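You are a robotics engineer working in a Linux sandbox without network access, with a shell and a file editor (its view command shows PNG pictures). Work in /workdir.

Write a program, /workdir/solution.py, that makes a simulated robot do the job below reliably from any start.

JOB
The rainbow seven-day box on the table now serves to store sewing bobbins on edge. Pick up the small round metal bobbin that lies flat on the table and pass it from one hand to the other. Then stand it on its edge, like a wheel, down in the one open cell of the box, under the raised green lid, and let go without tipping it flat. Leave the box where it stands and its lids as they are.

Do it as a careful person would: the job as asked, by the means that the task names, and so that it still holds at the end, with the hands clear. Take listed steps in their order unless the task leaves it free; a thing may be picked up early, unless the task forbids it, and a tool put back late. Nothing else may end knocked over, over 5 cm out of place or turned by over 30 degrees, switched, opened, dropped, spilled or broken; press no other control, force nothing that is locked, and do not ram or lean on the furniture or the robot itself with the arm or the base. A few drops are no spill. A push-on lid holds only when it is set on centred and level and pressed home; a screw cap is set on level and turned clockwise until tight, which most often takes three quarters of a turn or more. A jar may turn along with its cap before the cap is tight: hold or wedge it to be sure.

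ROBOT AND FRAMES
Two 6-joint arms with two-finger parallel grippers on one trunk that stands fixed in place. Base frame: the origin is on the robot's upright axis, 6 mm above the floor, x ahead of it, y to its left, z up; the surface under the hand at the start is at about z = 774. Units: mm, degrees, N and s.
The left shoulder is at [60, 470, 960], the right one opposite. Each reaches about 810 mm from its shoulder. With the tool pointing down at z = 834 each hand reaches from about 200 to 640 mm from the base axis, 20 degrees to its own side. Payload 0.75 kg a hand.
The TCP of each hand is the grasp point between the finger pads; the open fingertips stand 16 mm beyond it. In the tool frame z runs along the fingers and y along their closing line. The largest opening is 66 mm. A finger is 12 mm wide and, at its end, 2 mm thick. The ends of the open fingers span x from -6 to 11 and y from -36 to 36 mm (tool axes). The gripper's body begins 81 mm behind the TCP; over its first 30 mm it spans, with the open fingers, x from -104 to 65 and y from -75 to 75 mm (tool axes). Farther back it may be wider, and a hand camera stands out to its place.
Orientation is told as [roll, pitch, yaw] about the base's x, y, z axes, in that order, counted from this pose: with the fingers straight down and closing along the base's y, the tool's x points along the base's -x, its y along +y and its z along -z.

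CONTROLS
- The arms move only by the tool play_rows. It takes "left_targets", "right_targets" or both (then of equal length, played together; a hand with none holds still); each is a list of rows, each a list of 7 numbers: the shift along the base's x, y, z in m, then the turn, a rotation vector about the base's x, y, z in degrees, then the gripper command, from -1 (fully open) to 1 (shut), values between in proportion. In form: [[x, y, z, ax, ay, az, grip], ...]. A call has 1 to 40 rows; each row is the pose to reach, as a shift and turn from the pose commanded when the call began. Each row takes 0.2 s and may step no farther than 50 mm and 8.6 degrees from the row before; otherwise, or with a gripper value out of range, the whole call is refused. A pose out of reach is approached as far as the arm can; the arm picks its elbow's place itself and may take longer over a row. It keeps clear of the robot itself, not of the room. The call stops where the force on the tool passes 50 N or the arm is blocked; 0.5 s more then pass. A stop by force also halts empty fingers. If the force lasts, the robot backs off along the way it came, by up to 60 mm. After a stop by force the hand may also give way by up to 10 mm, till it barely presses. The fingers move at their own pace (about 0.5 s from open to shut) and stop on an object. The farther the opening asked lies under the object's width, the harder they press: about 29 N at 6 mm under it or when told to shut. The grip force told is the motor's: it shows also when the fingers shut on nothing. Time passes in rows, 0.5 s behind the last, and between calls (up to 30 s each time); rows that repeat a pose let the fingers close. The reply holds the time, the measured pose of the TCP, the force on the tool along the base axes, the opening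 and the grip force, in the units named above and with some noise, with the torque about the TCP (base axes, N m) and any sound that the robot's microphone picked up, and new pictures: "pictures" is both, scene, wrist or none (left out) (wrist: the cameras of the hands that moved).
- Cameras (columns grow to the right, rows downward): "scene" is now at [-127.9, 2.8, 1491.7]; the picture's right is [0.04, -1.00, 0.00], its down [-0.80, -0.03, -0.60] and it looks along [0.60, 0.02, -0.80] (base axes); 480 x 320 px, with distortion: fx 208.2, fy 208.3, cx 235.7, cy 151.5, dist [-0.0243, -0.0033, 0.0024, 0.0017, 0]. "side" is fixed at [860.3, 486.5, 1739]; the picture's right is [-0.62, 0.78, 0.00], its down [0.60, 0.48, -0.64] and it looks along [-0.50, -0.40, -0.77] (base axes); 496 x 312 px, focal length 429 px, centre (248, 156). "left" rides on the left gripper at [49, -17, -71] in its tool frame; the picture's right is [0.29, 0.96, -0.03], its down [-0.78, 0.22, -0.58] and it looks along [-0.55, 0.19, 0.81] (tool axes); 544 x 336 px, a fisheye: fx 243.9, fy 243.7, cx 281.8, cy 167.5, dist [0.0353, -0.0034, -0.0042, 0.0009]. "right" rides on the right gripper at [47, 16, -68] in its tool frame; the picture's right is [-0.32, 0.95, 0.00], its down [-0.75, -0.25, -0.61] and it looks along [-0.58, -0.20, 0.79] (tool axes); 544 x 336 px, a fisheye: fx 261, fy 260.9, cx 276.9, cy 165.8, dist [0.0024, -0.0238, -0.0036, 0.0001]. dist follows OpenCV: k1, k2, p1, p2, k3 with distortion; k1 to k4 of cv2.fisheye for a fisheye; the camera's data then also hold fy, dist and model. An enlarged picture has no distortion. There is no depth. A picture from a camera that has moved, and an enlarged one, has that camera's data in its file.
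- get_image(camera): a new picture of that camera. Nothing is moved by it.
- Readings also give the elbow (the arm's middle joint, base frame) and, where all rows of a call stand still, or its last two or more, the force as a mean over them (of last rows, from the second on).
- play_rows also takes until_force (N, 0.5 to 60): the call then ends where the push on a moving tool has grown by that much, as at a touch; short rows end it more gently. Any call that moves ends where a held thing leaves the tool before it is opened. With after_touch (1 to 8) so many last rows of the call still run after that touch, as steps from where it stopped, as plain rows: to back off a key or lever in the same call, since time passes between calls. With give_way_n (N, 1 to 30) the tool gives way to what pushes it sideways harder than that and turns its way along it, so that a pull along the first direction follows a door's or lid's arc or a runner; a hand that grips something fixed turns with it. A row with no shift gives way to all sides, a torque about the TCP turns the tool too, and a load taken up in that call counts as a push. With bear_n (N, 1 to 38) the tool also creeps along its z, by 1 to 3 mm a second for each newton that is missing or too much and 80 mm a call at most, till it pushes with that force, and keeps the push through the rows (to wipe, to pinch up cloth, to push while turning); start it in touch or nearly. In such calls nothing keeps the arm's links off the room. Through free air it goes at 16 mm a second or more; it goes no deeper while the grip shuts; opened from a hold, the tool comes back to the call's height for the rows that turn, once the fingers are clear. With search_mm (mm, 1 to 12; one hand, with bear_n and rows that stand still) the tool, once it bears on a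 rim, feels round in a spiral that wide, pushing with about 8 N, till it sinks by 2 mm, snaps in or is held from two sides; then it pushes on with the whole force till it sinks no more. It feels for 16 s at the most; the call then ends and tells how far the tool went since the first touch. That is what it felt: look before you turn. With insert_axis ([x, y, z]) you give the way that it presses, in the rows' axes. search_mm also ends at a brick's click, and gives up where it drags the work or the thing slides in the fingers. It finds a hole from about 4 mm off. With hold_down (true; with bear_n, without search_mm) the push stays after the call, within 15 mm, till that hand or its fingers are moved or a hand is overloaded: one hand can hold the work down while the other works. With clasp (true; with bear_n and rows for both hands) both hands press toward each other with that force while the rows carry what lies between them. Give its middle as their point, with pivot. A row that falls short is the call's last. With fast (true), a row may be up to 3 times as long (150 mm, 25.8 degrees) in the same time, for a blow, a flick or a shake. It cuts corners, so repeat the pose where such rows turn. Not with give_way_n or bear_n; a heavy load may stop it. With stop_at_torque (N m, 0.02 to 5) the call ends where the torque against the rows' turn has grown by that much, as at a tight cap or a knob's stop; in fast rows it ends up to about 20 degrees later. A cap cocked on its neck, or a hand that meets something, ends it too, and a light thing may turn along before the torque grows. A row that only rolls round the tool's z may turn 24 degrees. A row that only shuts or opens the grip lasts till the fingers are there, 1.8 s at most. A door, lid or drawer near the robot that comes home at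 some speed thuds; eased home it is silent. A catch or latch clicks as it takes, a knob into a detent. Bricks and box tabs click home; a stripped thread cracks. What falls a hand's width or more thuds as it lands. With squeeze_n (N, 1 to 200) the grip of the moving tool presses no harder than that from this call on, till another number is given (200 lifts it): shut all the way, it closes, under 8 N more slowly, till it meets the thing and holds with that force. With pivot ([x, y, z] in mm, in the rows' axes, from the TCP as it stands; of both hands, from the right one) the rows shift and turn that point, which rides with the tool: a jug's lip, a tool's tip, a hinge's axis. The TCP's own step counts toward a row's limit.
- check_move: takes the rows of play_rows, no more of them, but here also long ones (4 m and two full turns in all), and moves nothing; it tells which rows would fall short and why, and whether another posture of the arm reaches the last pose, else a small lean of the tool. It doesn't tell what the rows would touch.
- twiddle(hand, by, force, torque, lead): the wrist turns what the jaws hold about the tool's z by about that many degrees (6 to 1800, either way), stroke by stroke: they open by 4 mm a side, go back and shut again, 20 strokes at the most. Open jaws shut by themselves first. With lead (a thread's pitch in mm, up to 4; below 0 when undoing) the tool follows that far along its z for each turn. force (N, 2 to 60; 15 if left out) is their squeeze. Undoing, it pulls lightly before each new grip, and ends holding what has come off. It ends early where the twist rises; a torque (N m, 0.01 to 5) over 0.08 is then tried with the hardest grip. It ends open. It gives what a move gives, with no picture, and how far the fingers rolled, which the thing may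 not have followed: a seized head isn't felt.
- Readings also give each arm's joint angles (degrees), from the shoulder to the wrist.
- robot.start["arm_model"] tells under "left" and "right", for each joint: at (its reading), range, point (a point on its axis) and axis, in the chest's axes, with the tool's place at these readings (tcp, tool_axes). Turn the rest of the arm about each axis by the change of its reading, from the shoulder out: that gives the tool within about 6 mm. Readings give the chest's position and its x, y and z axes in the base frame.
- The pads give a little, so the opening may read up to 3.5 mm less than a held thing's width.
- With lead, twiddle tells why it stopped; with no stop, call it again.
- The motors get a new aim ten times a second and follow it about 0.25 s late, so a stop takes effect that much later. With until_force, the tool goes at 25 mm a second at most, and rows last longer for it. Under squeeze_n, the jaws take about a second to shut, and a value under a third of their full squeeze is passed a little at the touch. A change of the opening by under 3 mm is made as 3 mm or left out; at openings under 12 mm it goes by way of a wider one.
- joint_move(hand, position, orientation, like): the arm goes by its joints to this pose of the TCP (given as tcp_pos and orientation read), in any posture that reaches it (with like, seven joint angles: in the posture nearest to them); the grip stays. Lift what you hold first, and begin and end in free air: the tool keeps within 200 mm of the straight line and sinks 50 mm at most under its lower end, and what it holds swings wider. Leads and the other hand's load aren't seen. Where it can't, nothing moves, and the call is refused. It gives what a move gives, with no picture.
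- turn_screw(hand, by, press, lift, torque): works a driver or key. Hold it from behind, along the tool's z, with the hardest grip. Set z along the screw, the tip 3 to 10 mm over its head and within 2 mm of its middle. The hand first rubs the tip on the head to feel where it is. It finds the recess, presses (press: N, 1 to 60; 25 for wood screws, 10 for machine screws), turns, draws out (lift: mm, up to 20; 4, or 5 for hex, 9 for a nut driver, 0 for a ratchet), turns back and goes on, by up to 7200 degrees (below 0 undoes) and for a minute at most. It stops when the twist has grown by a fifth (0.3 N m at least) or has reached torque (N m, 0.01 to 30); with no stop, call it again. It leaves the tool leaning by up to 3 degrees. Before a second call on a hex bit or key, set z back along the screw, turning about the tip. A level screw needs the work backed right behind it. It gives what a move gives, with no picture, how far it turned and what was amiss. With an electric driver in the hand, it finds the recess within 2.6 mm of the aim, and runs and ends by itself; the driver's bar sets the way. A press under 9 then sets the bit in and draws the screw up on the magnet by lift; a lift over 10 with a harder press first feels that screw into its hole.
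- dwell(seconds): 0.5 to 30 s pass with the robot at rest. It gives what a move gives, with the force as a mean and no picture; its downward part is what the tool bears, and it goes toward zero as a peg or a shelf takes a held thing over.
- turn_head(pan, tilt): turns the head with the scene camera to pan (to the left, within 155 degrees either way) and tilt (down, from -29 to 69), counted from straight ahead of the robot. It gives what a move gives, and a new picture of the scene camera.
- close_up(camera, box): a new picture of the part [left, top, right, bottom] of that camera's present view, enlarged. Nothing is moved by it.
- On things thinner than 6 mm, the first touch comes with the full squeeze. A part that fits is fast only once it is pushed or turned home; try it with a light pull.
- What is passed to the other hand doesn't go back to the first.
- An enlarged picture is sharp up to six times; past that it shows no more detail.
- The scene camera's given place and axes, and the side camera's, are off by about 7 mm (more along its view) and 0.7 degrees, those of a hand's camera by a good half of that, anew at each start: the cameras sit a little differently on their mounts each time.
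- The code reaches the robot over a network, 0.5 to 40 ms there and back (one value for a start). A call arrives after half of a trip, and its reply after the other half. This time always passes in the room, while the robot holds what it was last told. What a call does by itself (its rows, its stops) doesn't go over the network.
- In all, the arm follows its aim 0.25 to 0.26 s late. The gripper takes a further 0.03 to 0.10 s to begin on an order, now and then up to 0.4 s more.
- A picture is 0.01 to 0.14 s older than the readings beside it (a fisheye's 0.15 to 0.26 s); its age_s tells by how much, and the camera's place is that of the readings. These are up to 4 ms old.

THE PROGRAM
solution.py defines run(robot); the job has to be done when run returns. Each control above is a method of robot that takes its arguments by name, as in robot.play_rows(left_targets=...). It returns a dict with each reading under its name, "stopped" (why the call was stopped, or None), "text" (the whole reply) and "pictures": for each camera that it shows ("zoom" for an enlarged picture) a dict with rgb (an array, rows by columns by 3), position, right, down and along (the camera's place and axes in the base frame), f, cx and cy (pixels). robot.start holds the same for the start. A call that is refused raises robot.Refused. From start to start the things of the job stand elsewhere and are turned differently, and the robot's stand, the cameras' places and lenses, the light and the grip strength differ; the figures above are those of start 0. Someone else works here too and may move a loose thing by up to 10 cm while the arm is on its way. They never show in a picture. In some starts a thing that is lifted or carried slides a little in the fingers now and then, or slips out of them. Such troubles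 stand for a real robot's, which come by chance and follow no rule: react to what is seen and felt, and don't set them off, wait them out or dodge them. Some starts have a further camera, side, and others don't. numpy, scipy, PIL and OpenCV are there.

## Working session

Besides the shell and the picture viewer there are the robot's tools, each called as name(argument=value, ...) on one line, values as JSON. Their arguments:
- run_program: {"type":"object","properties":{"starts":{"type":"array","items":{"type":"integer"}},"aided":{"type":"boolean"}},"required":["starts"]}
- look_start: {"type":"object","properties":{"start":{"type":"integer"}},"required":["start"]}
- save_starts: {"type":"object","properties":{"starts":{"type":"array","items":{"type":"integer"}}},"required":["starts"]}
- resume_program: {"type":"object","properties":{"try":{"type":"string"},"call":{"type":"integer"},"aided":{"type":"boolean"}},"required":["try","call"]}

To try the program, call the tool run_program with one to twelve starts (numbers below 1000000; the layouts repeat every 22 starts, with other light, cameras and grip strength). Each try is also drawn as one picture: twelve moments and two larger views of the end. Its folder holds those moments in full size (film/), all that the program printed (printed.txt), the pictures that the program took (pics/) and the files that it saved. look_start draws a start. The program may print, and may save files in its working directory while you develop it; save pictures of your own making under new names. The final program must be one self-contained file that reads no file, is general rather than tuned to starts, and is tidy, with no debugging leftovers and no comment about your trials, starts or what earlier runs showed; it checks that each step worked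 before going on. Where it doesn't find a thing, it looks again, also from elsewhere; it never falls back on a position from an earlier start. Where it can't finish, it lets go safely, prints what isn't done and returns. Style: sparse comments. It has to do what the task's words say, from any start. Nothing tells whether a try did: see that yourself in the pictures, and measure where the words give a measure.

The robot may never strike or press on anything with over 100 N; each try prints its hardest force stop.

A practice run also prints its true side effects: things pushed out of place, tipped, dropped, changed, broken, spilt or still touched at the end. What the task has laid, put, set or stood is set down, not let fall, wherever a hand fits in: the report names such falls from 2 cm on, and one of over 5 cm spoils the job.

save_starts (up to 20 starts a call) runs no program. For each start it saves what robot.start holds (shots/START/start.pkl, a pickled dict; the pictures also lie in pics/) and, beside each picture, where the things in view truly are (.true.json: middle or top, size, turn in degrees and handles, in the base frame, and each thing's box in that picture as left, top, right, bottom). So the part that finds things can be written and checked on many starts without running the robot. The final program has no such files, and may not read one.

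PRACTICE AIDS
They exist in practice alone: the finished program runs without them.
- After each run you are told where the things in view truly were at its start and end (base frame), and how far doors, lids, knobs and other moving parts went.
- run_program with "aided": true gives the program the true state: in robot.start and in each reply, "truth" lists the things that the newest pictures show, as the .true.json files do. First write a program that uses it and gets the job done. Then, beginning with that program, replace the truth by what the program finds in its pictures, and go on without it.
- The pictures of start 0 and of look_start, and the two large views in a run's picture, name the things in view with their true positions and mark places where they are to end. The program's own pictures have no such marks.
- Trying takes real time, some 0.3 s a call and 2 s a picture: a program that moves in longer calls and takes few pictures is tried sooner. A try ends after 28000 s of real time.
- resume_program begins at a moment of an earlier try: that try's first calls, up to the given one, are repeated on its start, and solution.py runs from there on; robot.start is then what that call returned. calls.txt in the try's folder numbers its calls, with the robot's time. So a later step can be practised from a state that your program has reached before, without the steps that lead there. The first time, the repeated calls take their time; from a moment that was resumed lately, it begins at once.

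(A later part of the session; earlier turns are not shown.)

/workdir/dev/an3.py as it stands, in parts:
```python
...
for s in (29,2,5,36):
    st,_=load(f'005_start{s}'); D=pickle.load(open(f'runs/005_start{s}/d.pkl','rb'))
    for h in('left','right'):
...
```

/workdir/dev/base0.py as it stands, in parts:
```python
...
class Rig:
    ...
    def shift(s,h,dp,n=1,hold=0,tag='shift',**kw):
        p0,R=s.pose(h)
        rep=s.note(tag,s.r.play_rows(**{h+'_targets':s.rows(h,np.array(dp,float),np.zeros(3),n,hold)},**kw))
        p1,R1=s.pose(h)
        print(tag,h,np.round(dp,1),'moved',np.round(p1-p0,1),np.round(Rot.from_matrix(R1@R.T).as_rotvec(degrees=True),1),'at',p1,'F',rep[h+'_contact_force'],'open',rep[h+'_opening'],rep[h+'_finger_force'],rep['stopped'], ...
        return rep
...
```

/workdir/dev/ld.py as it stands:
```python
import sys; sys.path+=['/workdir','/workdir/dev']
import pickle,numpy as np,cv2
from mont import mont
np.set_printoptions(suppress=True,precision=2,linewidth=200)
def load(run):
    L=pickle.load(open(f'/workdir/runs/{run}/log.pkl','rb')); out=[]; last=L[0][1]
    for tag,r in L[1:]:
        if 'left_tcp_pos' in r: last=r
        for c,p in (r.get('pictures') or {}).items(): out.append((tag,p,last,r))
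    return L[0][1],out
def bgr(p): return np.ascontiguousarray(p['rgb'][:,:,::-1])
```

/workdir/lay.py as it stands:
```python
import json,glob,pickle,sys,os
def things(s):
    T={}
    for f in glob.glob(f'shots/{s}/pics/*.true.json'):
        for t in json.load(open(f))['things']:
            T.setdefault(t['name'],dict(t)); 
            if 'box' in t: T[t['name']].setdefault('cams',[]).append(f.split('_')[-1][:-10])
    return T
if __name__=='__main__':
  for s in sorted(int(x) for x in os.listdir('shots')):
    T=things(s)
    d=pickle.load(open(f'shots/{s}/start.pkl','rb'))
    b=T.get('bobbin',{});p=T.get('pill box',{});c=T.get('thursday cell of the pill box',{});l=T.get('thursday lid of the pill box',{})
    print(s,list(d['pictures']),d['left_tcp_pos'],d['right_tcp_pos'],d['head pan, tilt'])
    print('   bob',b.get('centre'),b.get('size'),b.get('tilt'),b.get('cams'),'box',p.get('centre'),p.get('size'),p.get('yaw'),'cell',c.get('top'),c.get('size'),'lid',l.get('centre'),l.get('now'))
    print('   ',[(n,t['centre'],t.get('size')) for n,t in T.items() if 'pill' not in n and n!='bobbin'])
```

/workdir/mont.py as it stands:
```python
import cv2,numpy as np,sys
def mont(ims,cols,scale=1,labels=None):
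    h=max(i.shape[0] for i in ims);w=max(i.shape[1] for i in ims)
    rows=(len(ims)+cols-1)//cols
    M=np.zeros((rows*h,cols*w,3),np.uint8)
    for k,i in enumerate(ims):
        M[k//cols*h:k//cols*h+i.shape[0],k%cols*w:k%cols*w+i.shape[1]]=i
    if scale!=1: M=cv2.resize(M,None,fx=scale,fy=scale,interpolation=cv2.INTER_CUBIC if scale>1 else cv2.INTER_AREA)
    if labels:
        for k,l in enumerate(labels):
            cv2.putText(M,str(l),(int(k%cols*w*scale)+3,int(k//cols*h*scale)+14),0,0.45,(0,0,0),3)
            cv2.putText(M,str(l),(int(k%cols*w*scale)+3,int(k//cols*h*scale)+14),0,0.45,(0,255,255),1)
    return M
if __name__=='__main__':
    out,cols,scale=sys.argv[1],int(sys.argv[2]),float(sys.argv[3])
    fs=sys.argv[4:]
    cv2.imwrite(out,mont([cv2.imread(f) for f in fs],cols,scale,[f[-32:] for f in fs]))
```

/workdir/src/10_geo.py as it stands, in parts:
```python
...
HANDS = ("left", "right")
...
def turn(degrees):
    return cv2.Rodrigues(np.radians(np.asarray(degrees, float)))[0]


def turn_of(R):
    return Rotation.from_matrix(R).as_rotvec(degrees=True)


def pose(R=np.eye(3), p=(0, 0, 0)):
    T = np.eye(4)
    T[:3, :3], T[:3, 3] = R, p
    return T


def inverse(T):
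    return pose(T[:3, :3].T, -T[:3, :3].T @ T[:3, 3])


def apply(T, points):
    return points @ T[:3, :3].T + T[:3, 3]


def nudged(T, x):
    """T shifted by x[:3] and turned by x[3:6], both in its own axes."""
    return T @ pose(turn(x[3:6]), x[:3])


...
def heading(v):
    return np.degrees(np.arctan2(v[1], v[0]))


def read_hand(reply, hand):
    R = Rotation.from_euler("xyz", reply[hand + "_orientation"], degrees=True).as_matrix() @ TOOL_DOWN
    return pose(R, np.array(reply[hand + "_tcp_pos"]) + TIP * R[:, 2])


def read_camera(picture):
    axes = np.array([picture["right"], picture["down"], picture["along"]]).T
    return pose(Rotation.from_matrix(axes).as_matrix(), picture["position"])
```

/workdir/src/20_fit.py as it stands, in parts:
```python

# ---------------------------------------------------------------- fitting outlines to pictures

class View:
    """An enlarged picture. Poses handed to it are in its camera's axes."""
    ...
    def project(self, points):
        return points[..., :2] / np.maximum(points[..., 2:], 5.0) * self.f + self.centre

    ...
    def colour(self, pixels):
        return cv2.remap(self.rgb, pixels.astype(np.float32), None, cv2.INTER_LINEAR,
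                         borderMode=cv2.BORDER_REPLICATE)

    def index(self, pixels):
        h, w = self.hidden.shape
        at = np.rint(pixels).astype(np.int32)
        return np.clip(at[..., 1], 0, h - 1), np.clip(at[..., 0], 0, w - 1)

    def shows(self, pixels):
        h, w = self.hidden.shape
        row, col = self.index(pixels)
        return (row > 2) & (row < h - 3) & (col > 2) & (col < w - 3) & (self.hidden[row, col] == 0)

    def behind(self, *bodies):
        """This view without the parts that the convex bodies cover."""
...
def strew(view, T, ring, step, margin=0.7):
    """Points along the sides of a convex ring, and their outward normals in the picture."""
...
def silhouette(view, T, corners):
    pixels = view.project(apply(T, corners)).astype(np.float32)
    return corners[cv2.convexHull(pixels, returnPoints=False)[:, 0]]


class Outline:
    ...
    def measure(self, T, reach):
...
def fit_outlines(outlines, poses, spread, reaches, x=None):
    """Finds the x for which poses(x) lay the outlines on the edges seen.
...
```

View /workdir/v/a.png

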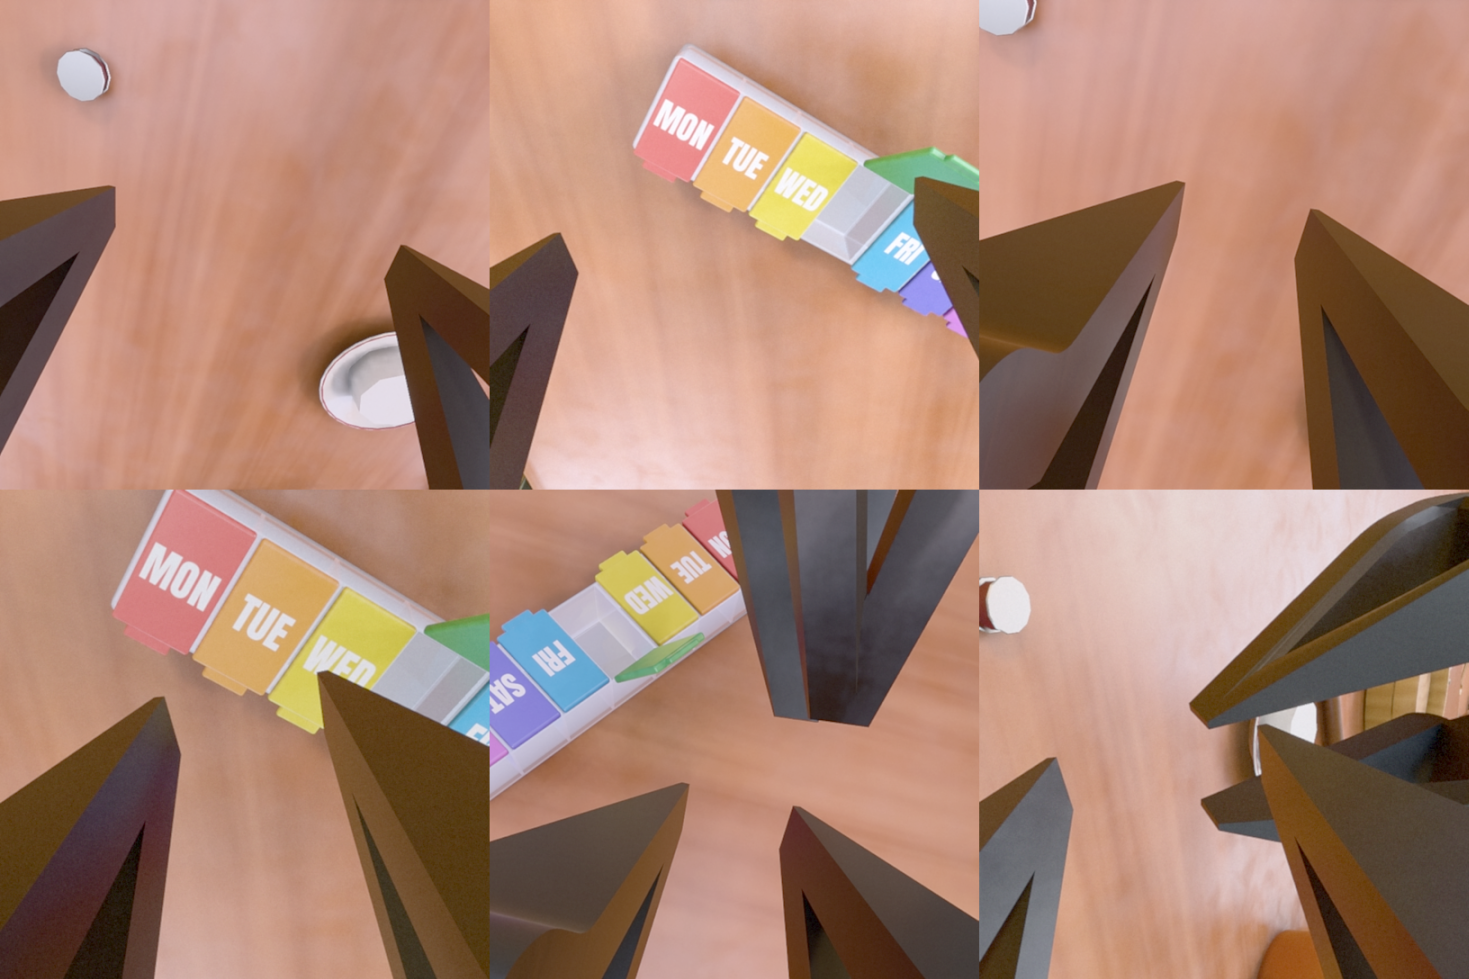

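```bash
cd /workdir; cat > dev/fing.py <<'E'
import sys,time; sys.path+=['.','dev']
from ld import *
exec(open('src/10_geo.py').read()); exec(open('src/20_fit.py').read())
G0=np.array([4.5,0,2, 1.,15, 7,13, 0,0,0])
def finger(g,o,s):
    a,y0,t,yi,yo,xm,xp,dm,dp,k=g
    c=np.array([[-a,y0,0],[a,y0,0],[-a,y0+t,0],[a,y0+t,0],[-xm,yi,-30],[xp,yi,-30],[-xm-dm,yo,-30],[xp+dp,yo,-30]])
    return (c+[0,o/2*(1+k/100),0])*[1,s,1]
class FO(Outline):
    def __init__(s,view,o,side): s.view,s.o,s.side,s.g=view,o,side,G0
    def edges(s,T):
        p,n=strew(s.view,T,silhouette(s.view,T,finger(s.g,s.o,s.side)),0.8,0.4); k=p[:,2]>-28
        return p[k],n[k],p[k]
    def contrast(s,a,b,c): return np.log((b.max(-1)+15)/(a.max(-1)+15))/0.6
def lightness(v,sig): return cv2.GaussianBlur(np.log(v.rgb.max(-1)+15),(0,0),sig)
def scan(outs,Ts,Rs,grid,mm):
    sc=np.zeros(len(grid))
    for o,T,R in zip(outs,Ts,Rs):
        p,n,_=o.edges(T); k=p[:,2]>-22; p,n=p[k][::2],n[k][::2]
        u=o.view.project(apply(T,p)[None]+(grid@R.T)[:,None]); px=mm*o.view.f[0]/100; L=lightness(o.view,px/2)
        a,b=u-n*px,u+n*px
        sc+=(np.clip(L[o.view.index(b)]-L[o.view.index(a)],-.3,.7)*(o.view.shows(a)&o.view.shows(b))).sum(1)
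    return grid[sc.argmax()]
def draw(im,o,T,c=(0,255,0)):
    for u in o.view.project(apply(T,o.edges(T)[0])): cv2.circle(im,(int(u[0]*8),int(u[1]*8)),8,c,-1,cv2.LINE_AA,3)
def cube(r,s): a=np.arange(-r,r+.1,s); return np.array(list(itertools.product(a,a,a)))
if __name__=='__main__':
  S=[]
  for s in (29,2,5,36):
    st,P=load(f'005_start{s}'); M={};own={}
    for h in HANDS:
        M[h]=inverse(read_camera(st['pictures'][h]))@read_hand(st,h)
        own[h]=[FO(View(x[1]),x[2][h+'_opening'],sd) for x in P if x[0]=='finger '+h for sd in(1,-1)]
        d=scan(own[h],[M[h]]*8,[M[h][:3,:3]]*8,cube(12,2),2)
        x,sup,n=fit_outlines(own[h],lambda x:[nudged(M[h],x)]*8,[5,5,5,.5,.5,.5],[4,3,2,1],np.r_[d,0,0,0]); print(s,h,d,x,sup)
        own[h+'x']=x
    S.append(dict(M=M,own=own,P=P,x=np.r_[own['leftx'],own['rightx']],cross=[]))
  from scipy.optimize import least_squares
  g=G0.copy()
  def items(s,x):
    ML,MR=nudged(s['M']['left'],x[:6]),nudged(s['M']['right'],x[6:12])
    it=[(o,ML) for o in s['own']['left']]+[(o,MR) for o in s['own']['right']]
    for k,(outs,T0) in enumerate(s['cross']):
        T=nudged(T0,x[12+6*k:]); it+=[(o,ML@T) for o in outs[:2]]+[(o,MR@inverse(T)) for o in outs[2:]]
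    return it
  def joint(reaches):
    global g
    for reach in reaches:
        F=[]
        for s in S:
            f=[]
            for o,T in items(s,s['x']):
                o.g=g; p,n,at,c=o.measure(T,reach); C=finger(g,o.o,o.side)
                W=np.zeros((len(p),8))
                for i,q in enumerate(p):
                    best=min(itertools.combinations(range(8),2),key=lambda ab:np.linalg.norm(C[ab[0]]-q)+np.linalg.norm(C[ab[1]]-q)-np.linalg.norm(C[ab[0]]-C[ab[1]]))
                    t=np.linalg.norm(C[best[0]]-q)/np.linalg.norm(C[best[0]]-C[best[1]]); W[i,best[0]]=1-t;W[i,best[1]]=t
                f.append((W,n,at,c))
            F.append(f)
        def res(z):
            gg=z[:10];r=[gg[7:]*[.3,.3,100]];k=10
            for s,f in zip(S,F):
                x=z[k:k+len(s['x'])];k+=len(x)
                for (o,T),(W,n,at,c) in zip(items(s,x),f):
                    r.append(((o.view.project(apply(T,W@finger(gg,o.o,o.side)))*n).sum(1)-at)*c)
                r.append(x[:12]/np.tile([5,5,5,.4,.4,.4],2)*.15); r.append(x[12:]/100)
            return np.concatenate(r)
        z=np.concatenate([g]+[s['x'] for s in S]); o=least_squares(res,z,loss='cauchy',f_scale=reach/4,max_nfev=8); z=o.x; g=z[:10];k=10
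        for s in S: s['x']=z[k:k+len(s['x'])];k+=len(s['x'])
        print(reach,g,np.median(np.abs(o.fun)))
  joint([2,1])
  G0=g
  for s in S:
    ML,MR=nudged(s['M']['left'],s['x'][:6]),nudged(s['M']['right'],s['x'][6:12])
    a=[x for x in s['P'] if x[0]=='hand left'];b=[x for x in s['P'] if x[0]=='hand right']
    for l,r in list(zip(a,b))[1:]:
        rep=l[2];T0=inverse(read_hand(rep,'left'))@read_hand(rep,'right'); ol,orr=rep['left_opening'],rep['right_opening']
        ext=lambda c:np.vstack([c[:4],c[:4]+2*(c[4:]-c[:4])])
        vl=View(l[1]).behind(*[apply(ML,ext(finger(g,ol,sd))) for sd in(1,-1)]); vr=View(r[1]).behind(*[apply(MR,ext(finger(g,orr,sd))) for sd in(1,-1)])
        outs=[FO(vl,orr,1),FO(vl,orr,-1),FO(vr,ol,1),FO(vr,ol,-1)]; t=time.time()
        d=scan(outs,[ML@T0]*2+[MR@inverse(T0)]*2,[(ML@T0)[:3,:3]]*2+[-MR[:3,:3]]*2,cube(40,2.5),2.5)
        def poses(x): T=nudged(T0,x); return [ML@T]*2+[MR@inverse(T)]*2
        x,sup,n=fit_outlines(outs,poses,[30,30,30,5,5,5],[4,3,2,1.5,1,1],np.r_[d,0,0,0]); print(d,x,sup,n,round(time.time()-t,1))
        s['cross'].append((outs,T0)); s['x']=np.r_[s['x'],x]
  joint([1,.6])
  ims=[]
  for s in S:
    print(s['x'].reshape(-1,6)); it=items(s,s['x'])
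    for k in(0,len(it)-4,len(it)-2):
        im=np.ascontiguousarray(it[k][0].view.rgb[:,:,::-1].astype(np.uint8)); draw(im,*it[k]);draw(im,*it[k+1],(0,255,255)); ims.append(im)
  cv2.imwrite('v/a.png',mont(ims[3:],3,.8))
E
time python3 dev/fing.py
```

```text
29 left [2. 0. 0.] [ 3.03 -0.63 -1.16 -0.73  3.15 -0.49] [0.59 0.69 0.66 0.85 0.9  0.71 0.89 0.85]
29 right [2. 0. 4.] [ 4.24  0.4  -0.51 -0.54  3.11 -0.12] [0.89 0.25 0.83 0.19 0.71 0.56 0.89 0.79]
2 left [4. 0. 4.] [ 5.53  0.07  2.99 -0.34  3.72 -0.45] [0.63 0.67 0.71 0.89 0.89 0.76 0.88 0.72]
2 right [-2.  0.  6.] [ 0.64 -0.03  2.25 -0.43  3.24  0.36] [0.83 0.53 0.88 0.69 0.67 0.92 0.79 0.92]
5 left [4. 2. 4.] [ 5.96  1.7   0.65 -0.56  3.8  -0.36] [0.6  0.73 0.63 0.85 0.85 0.73 0.84 0.62]
5 right [ 4.  0. -4.] [ 4.62  0.82 -4.23 -0.14  3.15 -0.23] [0.74 0.44 0.85 0.67 0.7  0.9  0.85 0.89]
36 left [2. 2. 2.] [ 3.51  2.94  0.26 -0.83  3.04 -0.73] [0.55 0.7  0.65 0.85 0.91 0.73 0.9  0.83]
36 right [ 6.  0. -2.] [ 6.86 -0.48 -1.75  0.24  3.42 -0.03] [0.89 0.43 0.8  0.52 0.88 0.77 0.71 0.82]
2 [ 4.88 -0.08  1.58  2.33 15.29 14.07 10.44 -0.    0.14  0.  ] 0.03065908339383914
1 [ 4.96 -0.06  1.58  2.84 15.42 15.41  6.64 -0.    4.08  0.  ] 0.028732708593222356
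[ 17.5 -12.5  10. ] [ 20.13 -13.32   9.72  -1.3   -0.35   0.87] [0.17 0.42 0.61 0.93] [56 89 84 16] 0.6
[ 20.  -10.    7.5] [ 19.65 -12.39   9.24  -1.32  -0.26   0.8 ] [0.34 0.54 0.62 0.93] [80 91 74 20] 0.4
[ 2.5 -7.5  7.5] [ 5.09 -5.86  5.94 -1.42 -1.54 -4.54] [0.   0.94 0.73 0.92] [ 0 26 81 78] 0.4
[ 5.  -5.   7.5] [ 4.95 -5.41  6.28 -1.2  -1.47 -4.81] [0.68 0.58 0.7  0.89] [40 73 81 79] 0.4
[10. -5. 10.] [ 9.9  -3.69  8.    0.95  3.48 -3.36] [0.7  0.53 0.63 0.8 ] [73 90 80 37] 0.4
[10.  -2.5 10. ] [10.15 -3.53  7.93 -0.39  3.53 -4.02] [0.52 0.51 0.64 0.84] [96 91 80 40] 0.4
[0.  0.  2.5] [-1.11  1.69 -2.2  -0.62  4.95 -1.2 ] [0.   0.58 0.92 0.94] [ 0 49 80 77] 0.4
[0. 0. 0.] [-0.43  2.52 -1.67  0.35  4.88 -1.59] [0.41 0.58 0.91 0.93] [52 86 80 80] 0.4
1 [ 4.97 -0.03  1.51  2.86 14.85 15.52  9.28  1.05  1.59  0.  ] 0.02928231518735318
0.6 [ 4.95 -0.04  1.53  2.9  14.91 15.92  9.85  0.84  0.7   0.  ] 0.02684517769823698
[[  3.12  -0.61  -2.14  -0.2   -1.22  -0.12]
 [  4.89   0.36  -2.35   0.17  -0.56   0.22]
 [ 20.17 -12.87   9.44  -0.37  -1.04   0.84]
 [ 19.76 -12.03   9.05  -0.27  -1.02   0.92]]
[[ 5.6   0.09  1.9   0.18 -0.72 -0.1 ]
 [ 0.84 -0.09  1.28 -0.66 -0.99  0.16]
 [ 4.61 -4.14  6.79  0.34 -2.09 -4.35]
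 [ 4.8  -4.72  6.46 -0.4  -2.01 -4.7 ]]
[[ 6.05  1.69 -0.28  0.01 -0.46  0.02]
 [ 5.01  0.8  -5.44 -0.26 -0.95 -0.24]
 [ 9.91 -2.99  7.94  1.9   2.74 -2.94]
 [ 9.89 -2.55  8.26  1.74  2.85 -3.06]]
[[ 3.59  3.   -0.39  0.1  -0.97  0.04]
 [ 7.2  -0.59 -3.3   0.31 -1.   -0.19]
 [-1.78  5.25 -0.07  2.82  4.27 -0.14]
 [-0.79  4.21 -0.94  2.24  4.29 -0.58]]
real	0m16.728s
user	0m19.976s
sys	0m0.854s
```

View /workdir/v/a.png

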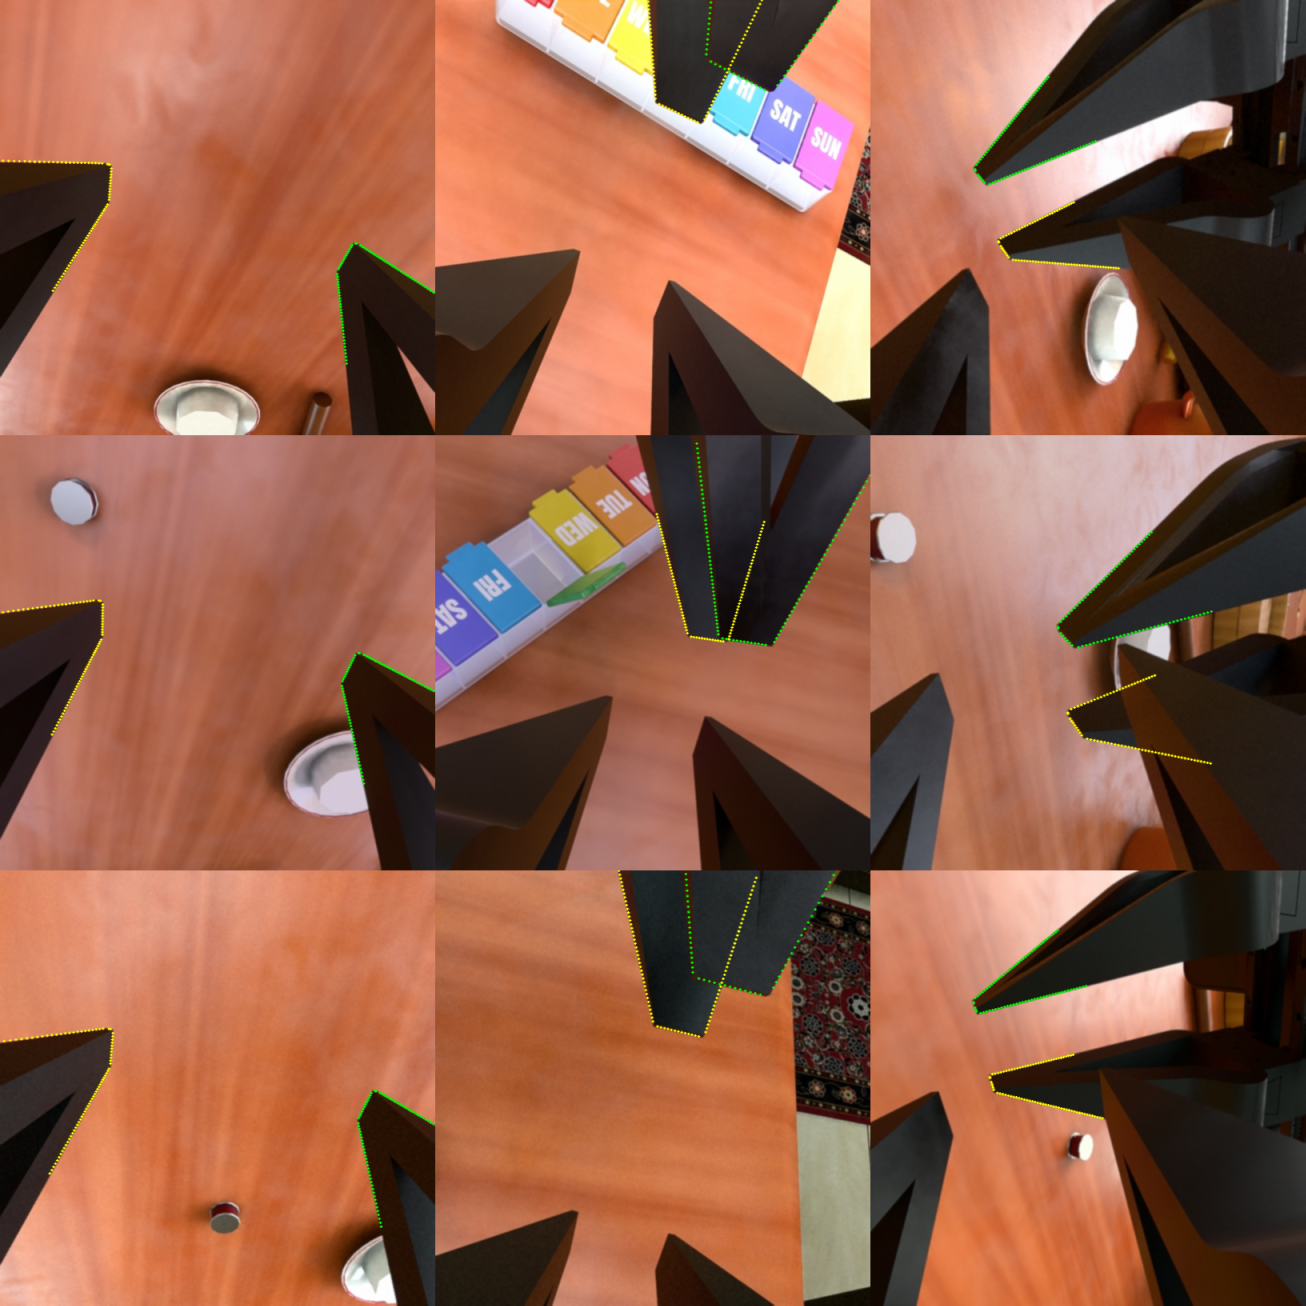

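```bash
cd /workdir; python3 - <<'E'
s=open('dev/fing.py').read()
s=s.replace("G0=np.array([4.5,0,2, 1.,15, 7,13, 0,0,0])","G0=np.array([4.95,0,1.5, 2.9,14.9, 15.9,9.9, 0,0,0, 0,0,0,0,0,0.])")
s=s.replace("a,y0,t,yi,yo,xm,xp,dm,dp,k=g","a,y0,t,yi,yo,xm,xp,dm,dp,k,sl,zo,dt,dyi,dyo,dy0=g")
s=s.replace("[[-a,y0,0],[a,y0,0],[-a,y0+t,0],[a,y0+t,0],[-xm,yi,-30],[xp,yi,-30],[-xm-dm,yo,-30],[xp+dp,yo,-30]]","[[-a,y0+dy0,-sl],[a,y0,sl],[-a,y0+t+dt,zo-sl],[a,y0+t,zo+sl],[-xm,yi+dyi,-30],[xp,yi,-30],[-xm-dm,yo+dyo,-30],[xp+dp,yo,-30]]")
s=s.replace("gg=z[:10];r=[gg[7:]*[.3,.3,100]];k=10","gg=z[:16];r=[gg[7:]*[1,1,100,.1,.1,.3,.3,.3,.3]];k=16").replace("g=z[:10];k=10","g=z[:16];k=16")
s=s.replace("outs=[FO(vl,orr,1),FO(vl,orr,-1),","outs=[FO(vl.behind(apply(ML@T0,finger(g,orr,-1))[:1]),orr,1),FO(vl,orr,-1),").replace("joint([1,.6])","joint([1,.6,.4])").replace("max_nfev=8","max_nfev=15")
open('dev/fing.py','w').write(s)
E
time python3 dev/fing.py
```

```text
29 left [2. 0. 0.] [ 2.95 -0.59 -1.65 -0.24 -2.06 -0.14] [0.9  0.88 0.9  0.85 0.9  0.82 0.9  0.82]
29 right [4. 0. 0.] [ 4.67  0.33 -1.9   0.14 -1.54  0.16] [0.91 0.29 0.89 0.11 0.88 0.62 0.89 0.74]
2 left [6. 0. 0.] [ 5.42  0.11  2.43  0.05 -1.69 -0.18] [0.92 0.92 0.89 0.89 0.9  0.88 0.88 0.88]
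2 right [0. 0. 4.] [ 0.65 -0.12  1.71 -0.51 -1.88  0.22] [0.91 0.93 0.88 0.92 0.81 0.92 0.75 0.92]
5 left [4. 2. 4.] [ 5.87  1.72  0.22 -0.   -1.38  0.03] [0.88 0.89 0.83 0.85 0.85 0.82 0.85 0.81]
5 right [ 6.  0. -6.] [ 4.83  0.77 -5.06 -0.15 -1.74 -0.23] [0.89 0.92 0.85 0.91 0.81 0.9  0.8  0.89]
36 left [ 4.  2. -2.] [ 3.41  3.02  0.06 -0.11 -1.85 -0.1 ] [0.91 0.92 0.92 0.89 0.91 0.86 0.91 0.74]
36 right [ 6.  0. -2.] [ 7.03 -0.63 -2.86  0.51 -1.8  -0.13] [0.9  0.93 0.85 0.91 0.84 0.92 0.9  0.92]
2 [ 4.78  0.07  1.38  3.13 15.17 15.7  10.97 -0.    0.    0.    0.3   0.3   0.   -0.1  -0.   -0.18] 0.03206756728807414
1 [ 4.81  0.04  1.39  2.92 15.26 15.43 10.94 -0.   -0.    0.    0.24  0.36 -0.    0.    0.   -0.14] 0.027745584554652328
[ 12.5 -10.   17.5] [ 13.67 -15.44  16.93  -5.22   4.6   -0.44] [0.37 0.01 0.85 0.  ] [78 91 83 13] 0.5
[ 20.  -10.    7.5] [ 19.58 -12.48   8.98  -1.51   0.07   0.79] [0.3  0.54 0.91 0.93] [79 93 74 18] 0.5
[ 2.5 -5.   7.5] [ 4.57 -4.42  6.56  0.19 -1.32 -3.87] [0.   0.94 0.93 0.89] [ 0 27 83 79] 0.5
[ 5.  -5.   7.5] [ 4.82 -5.1   6.12 -0.89 -1.29 -4.53] [0.71 0.6  0.93 0.9 ] [40 71 83 79] 0.5
[10.  -2.5 10. ] [ 9.73 -3.54  7.92  1.08  3.66 -3.15] [0.7  0.55 0.88 0.81] [72 93 80 37] 0.5
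[10.  -2.5 10. ] [ 9.91 -3.22  8.07  0.16  3.59 -3.7 ] [0.59 0.47 0.85 0.82] [96 92 81 40] 0.4
[0.  0.  2.5] [-1.82  4.79 -0.29  2.6   5.09  0.17] [0.   0.91 0.91 0.9 ] [ 0 48 81 77] 0.5
[-2.5 -2.5 10. ] [-2.34  0.33  9.8   5.28  1.85 -0.23] [0.24 0.14 0.87 0.85] [86 94 83 72] 0.4
1 [ 4.89 -0.01  1.42  3.17 15.15 15.49 11.03  0.96 -0.09  0.    0.08  0.24  0.06 -0.26 -0.43 -0.08] 0.026706052111396407
0.6 [ 4.91 -0.01  1.45  3.15 15.15 15.4  10.95  1.03  0.01  0.    0.06  0.21  0.01 -0.26 -0.43 -0.06] 0.024431361016220225
0.4 [ 4.92 -0.01  1.46  3.15 15.14 15.34 10.96  1.05  0.03  0.    0.05  0.19 -0.01 -0.28 -0.42 -0.06] 0.02287199116129652
[[  3.12  -0.62  -2.16  -0.16  -0.29  -0.12]
 [  4.89   0.36  -2.41   0.18   0.34   0.21]
 [ 13.69 -15.76  16.85  -5.07   4.48  -0.8 ]
 [ 19.73 -12.36   9.2   -0.91  -0.11   1.09]]
[[ 5.61  0.08  1.88  0.19  0.19 -0.12]
 [ 0.83 -0.09  1.25 -0.66 -0.1   0.15]
 [ 4.68 -5.07  6.36 -0.6  -1.24 -4.28]
 [ 4.79 -5.14  6.23 -0.94 -1.18 -4.56]]
[[ 6.06  1.68 -0.32  0.06  0.46  0.03]
 [ 4.99  0.8  -5.48 -0.26 -0.09 -0.26]
 [ 9.88 -3.46  7.99  1.27  3.58 -2.85]
 [ 9.91 -2.92  8.21  0.96  3.69 -3.01]]
[[ 3.57  2.99 -0.4  -0.   -0.08 -0.07]
 [ 7.19 -0.58 -3.33  0.33 -0.09 -0.15]
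 [-1.6   3.79 -0.91  1.36  5.15 -0.2 ]
 [-2.28 -0.4  10.27  4.33  1.64 -0.61]]
real	0m22.453s
user	0m28.191s
sys	0m0.650s
```

```bash
cd /workdir; cat > dev/box1.py <<'E'
import sys,time; sys.path+=['.','dev']
from ld import *
from lay import things
exec(open('src/10_geo.py').read()); exec(open('src/20_fit.py').read())
days='monday tuesday wednesday thursday friday saturday sunday'.split()
A=[]
for s in range(22):
    T=things(s); b=T['pill box']; L={k:T[d+' lid of the pill box'] for k,d in enumerate(days) if d+' lid of the pill box' in T}
    ks=np.array(list(L))-3; piv=np.array([l['pivot'] for l in L.values()]); u=np.polyfit(ks,piv,1)[0]; pitch=np.linalg.norm(u); u/=pitch; v=np.cross(Z,u); c=np.array(b['centre']); z0=b['foot_top_z'][0]
    sh=[l for k,l in L.items() if k!=3]; f=lambda P:[np.mean((np.array(P)-c)@v),np.mean(np.array(P)[:,2])-z0]
    A.append([pitch,*f(piv),*f([l['centre'] for l in sh]),*f([l['handles'][0] for l in sh]),*f([L[3]['handles'][0]]),b['foot_top_z'][1]-z0,T['thursday cell of the pill box']['top'][2]-z0,T['bobbin']['foot_top_z'][1]-z0])
print(np.mean(A,0))
PITCH=26.1
HUES={-1:(40,72),1:(175,214),2:(214,266),3:(266,322)}
def hue_maps(rgb):
    hsv=cv2.cvtColor(rgb/255,cv2.COLOR_RGB2HSV)
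    ok=(hsv[...,1]>0.18)&(hsv[...,2]>0.3)
    return {k:(ok&(hsv[...,0]>=a)&(hsv[...,0]<b)).astype(np.float32) for k,(a,b) in HUES.items()}
def spot_box(view,W,centre,half,z,mm=2.5):
    a=np.arange(-half,half,mm); gx,gy=np.meshgrid(centre[0]+a,centre[1]+a)
    px=view.project(apply(W,np.stack([gx,gy,gx*0+z],-1)))
    maps={k:cv2.GaussianBlur(m*view.shows(px),(0,0),8/mm)**.5 for k,m in hue_maps(view.colour(px)).items()}
    best=(0,)
    for yaw in range(0,360,3):
        u=turn(Z*yaw)[:2,0]*PITCH/mm
        sc=sum(cv2.warpAffine(m,np.float32([[1,0,-k*u[0]],[0,1,-k*u[1]]]),m.shape[::-1]) for k,m in maps.items())
        i=np.unravel_index(sc.argmax(),sc.shape)
        if sc[i]>best[0]: best=(sc[i]/4,pose(turn(Z*yaw),[gx[i],gy[i],z])) if sc[i]/4>best[0] else best
    return best
G=dict(w=12.5,vf=-21.,vb=21.)
class BO(Outline):
    def edges(s,T):
        P,N,C=[],[],[]
        for k in(-3,-2,-1,1,2,3):
            w,vf,vb=G['w'],G['vf'],G['vb']
            ring=np.array([[-w,vf,0],[w,vf,0],[w,vb,0],[-w,vb,0]]); o=np.array([k*PITCH,0,0])
            p,n=strew(s.view,T,ring+o,1.5,1.5); keep=(p[:,1]>vf+.5)|(np.abs(p[:,0]-o[0])>9)
            px=s.view.project(apply(T,(p-o)*.8+o)); ok=s.view.shows(px)
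            if ok.sum()<5: continue
            P.append(p[keep]);N.append(n[keep]);C.append(np.tile(np.median(s.view.colour(px[None,ok])[0],0),(keep.sum(),1)))
        return np.vstack(P),np.vstack(N),np.vstack(C)
    def contrast(s,a,b,c):
        da,db=np.linalg.norm(a-c,axis=-1),np.linalg.norm(b-c,axis=-1)
        return (db-da)/25*np.exp(-(da/(25+.3*db))**2)
def draw(im,o,T,c=(0,0,0)):
    for u in o.view.project(apply(T,o.edges(T)[0])): cv2.circle(im,(int(u[0]*8),int(u[1]*8)),6,c,-1,cv2.LINE_AA,3)
if __name__=='__main__':
  ims=[]
  for s in (29,2,5,36):
    st,P=load(f'005_start{s}'); tr={t['name']:t for t in st['truth']}['pill box']; print(tr['centre'],tr['yaw'],tr['size'])
    x=[x for x in P if x[0]=='scenez'][0]; v=View(x[1]); W=inverse(read_camera(x[1])); t=time.time()
    sc,B=spot_box(v,W,(480,0),350,802); print(sc,B[:3,3],heading(B[:,0]),time.time()-t)
    for i,x in enumerate([x for x in P if x[0]=='box right']):
        v=View(x[1]); W=inverse(read_camera(x[1])); sc,B2=spot_box(v,W,B[:3,3],130,tr['centre'][2]+14,2)
        o=BO(v); xx,sup,n=fit_outlines([o],lambda x:[W@nudged(B2,x)],[20,20,20,5,5,5],[6,5,4,3,2,1.5,1,1]); B3=nudged(B2,xx)
        print('  ',round(sc,2),xx,sup,n,B3[:3,3]-tr['centre'],turn_of(B3[:3,:3]@turn(-Z*tr['yaw'])))
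        if i in(1,3) and s in (29,5):
            gx,gy=np.meshgrid(np.arange(-45,45,.125),np.arange(32,-32,-.125)); im=np.ascontiguousarray(v.colour(v.project(apply(W@B3,np.stack([gx,gy,0*gx],-1))))[:,:,::-1].astype(np.uint8))
            for a in range(-40,41,5):
                for b in range(-30,31,5): cv2.circle(im,((a+45)*8,(32-b)*8),2 if a%10==0 and b%10==0 else 1,(0,0,0),-1)
            ims.append(im)
  cv2.imwrite('v/a.png',mont(ims,2,1))
E
python3 dev/box1.py
```

```text
[ 25.98  21.09  23.27  -0.83  24.09 -22.9   23.    46.02  59.68  22.     1.64  11.  ]
[522.0, -11.0, 790.0] 115.0 [184.0, 42.0, 22.0]
0.7809235 [510.  -17.5 802. ] 111.0 0.12631726264953613
   0.76 [ 0.17 -1.55  3.15 13.16 -1.25 -2.07] [0.16] [444] [ 3.1   2.61 17.15] [-5.93 11.84 11.87]
   0.6 [ 0.85  1.27 -0.48 -0.79 -2.75  6.88] [0.2] [414] [12.53  3.92 13.52] [ 2.85  0.27 -0.12]
   0.84 [-0.4  -0.01  1.87 -0.39 -1.72  0.09] [0.42] [472] [-11.83  -4.87  15.87] [ 1.73  0.36 -0.91]
   0.84 [-1.3   3.14  2.04  1.73 -1.07 -0.11] [0.48] [396] [-14.34  -6.96  16.04] [ 0.26  2.02 -1.11]
[359.0, -143.0, 796.0] 170.0 [184.0, 42.0, 22.0]
0.873407 [ 370.  -147.5  802. ] 168.0 0.12134265899658203
   0.81 [ -1.27  -3.42   3.   -15.12  -4.39  -5.87] [0.2] [427] [ 4.09  4.98 17.  ] [15.36  3.46  7.05]
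   0.72 [ 0.65 -4.8  -4.03  0.57  0.25 -5.59] [0.46] [420] [ 2.85 -3.66  9.97] [-0.6  -0.16 -1.59]
   0.85 [ 0.74 -3.67 -2.89  1.56 -0.98  0.38] [0.24] [460] [ 3.04 13.25 11.11] [-1.35  1.26 -1.62]
   0.84 [-0.01 -7.48 -2.9   1.27 -0.8   0.53] [0.19] [440] [ 4.57 16.81 11.1 ] [-1.1   1.03 -1.47]
[440.0, -102.0, 786.0] 50.0 [184.0, 42.0, 22.0]
0.6600218 [422.5 -95.  802. ] 48.00000000000001 0.12094950675964355
   0.84 [-3.37  0.65  3.36  2.99 -2.09 -0.18] [0.24] [428] [ 5.88 -3.21 17.36] [3.52 0.98 0.82]
   0.83 [ -0.67  -4.45  -6.94   3.46 -10.58  -0.31] [0.15] [423] [11.36 -4.47  7.06] [10.26 -4.33 -2.31]
   0.86 [-1.47  4.62  5.49  2.28 -1.84 -0.51] [0.31] [457] [ 3.99  0.77 19.49] [2.87 0.59 0.49]
   0.85 [-1.21 -0.32  5.53  2.41 -1.62  1.61] [0.27] [416] [ 7.93 -4.12 19.53] [ 2.8   0.76 -0.39]
[518.0, -68.0, 799.0] -59.0 [184.0, 42.0, 22.0]
0.94656765 [527.5 -70.  802. ] -59.99999999999999 0.12369418144226074
   0.86 [ 0.83  1.82 -0.82  9.27  3.   -1.69] [0.21] [434] [-4.51 -1.81 13.18] [ 7.29 -6.46 -2.69]
   0.79 [ 3.91 -1.29  1.31  1.12  3.56  2.2 ] [0.22] [410] [10.34  5.97 15.31] [3.63 0.84 1.2 ]
   0.88 [ 0.91 -1.76  1.58  1.44  0.68  2.34] [0.3] [503] [-13.57  -5.67  15.58] [ 1.31 -0.89  1.34]
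   0.88 [ 0.19  0.68  0.24  1.22 -0.51 -1.18] [0.35] [464] [-13.83  -5.79  14.24] [ 0.22 -1.3   0.82]
```

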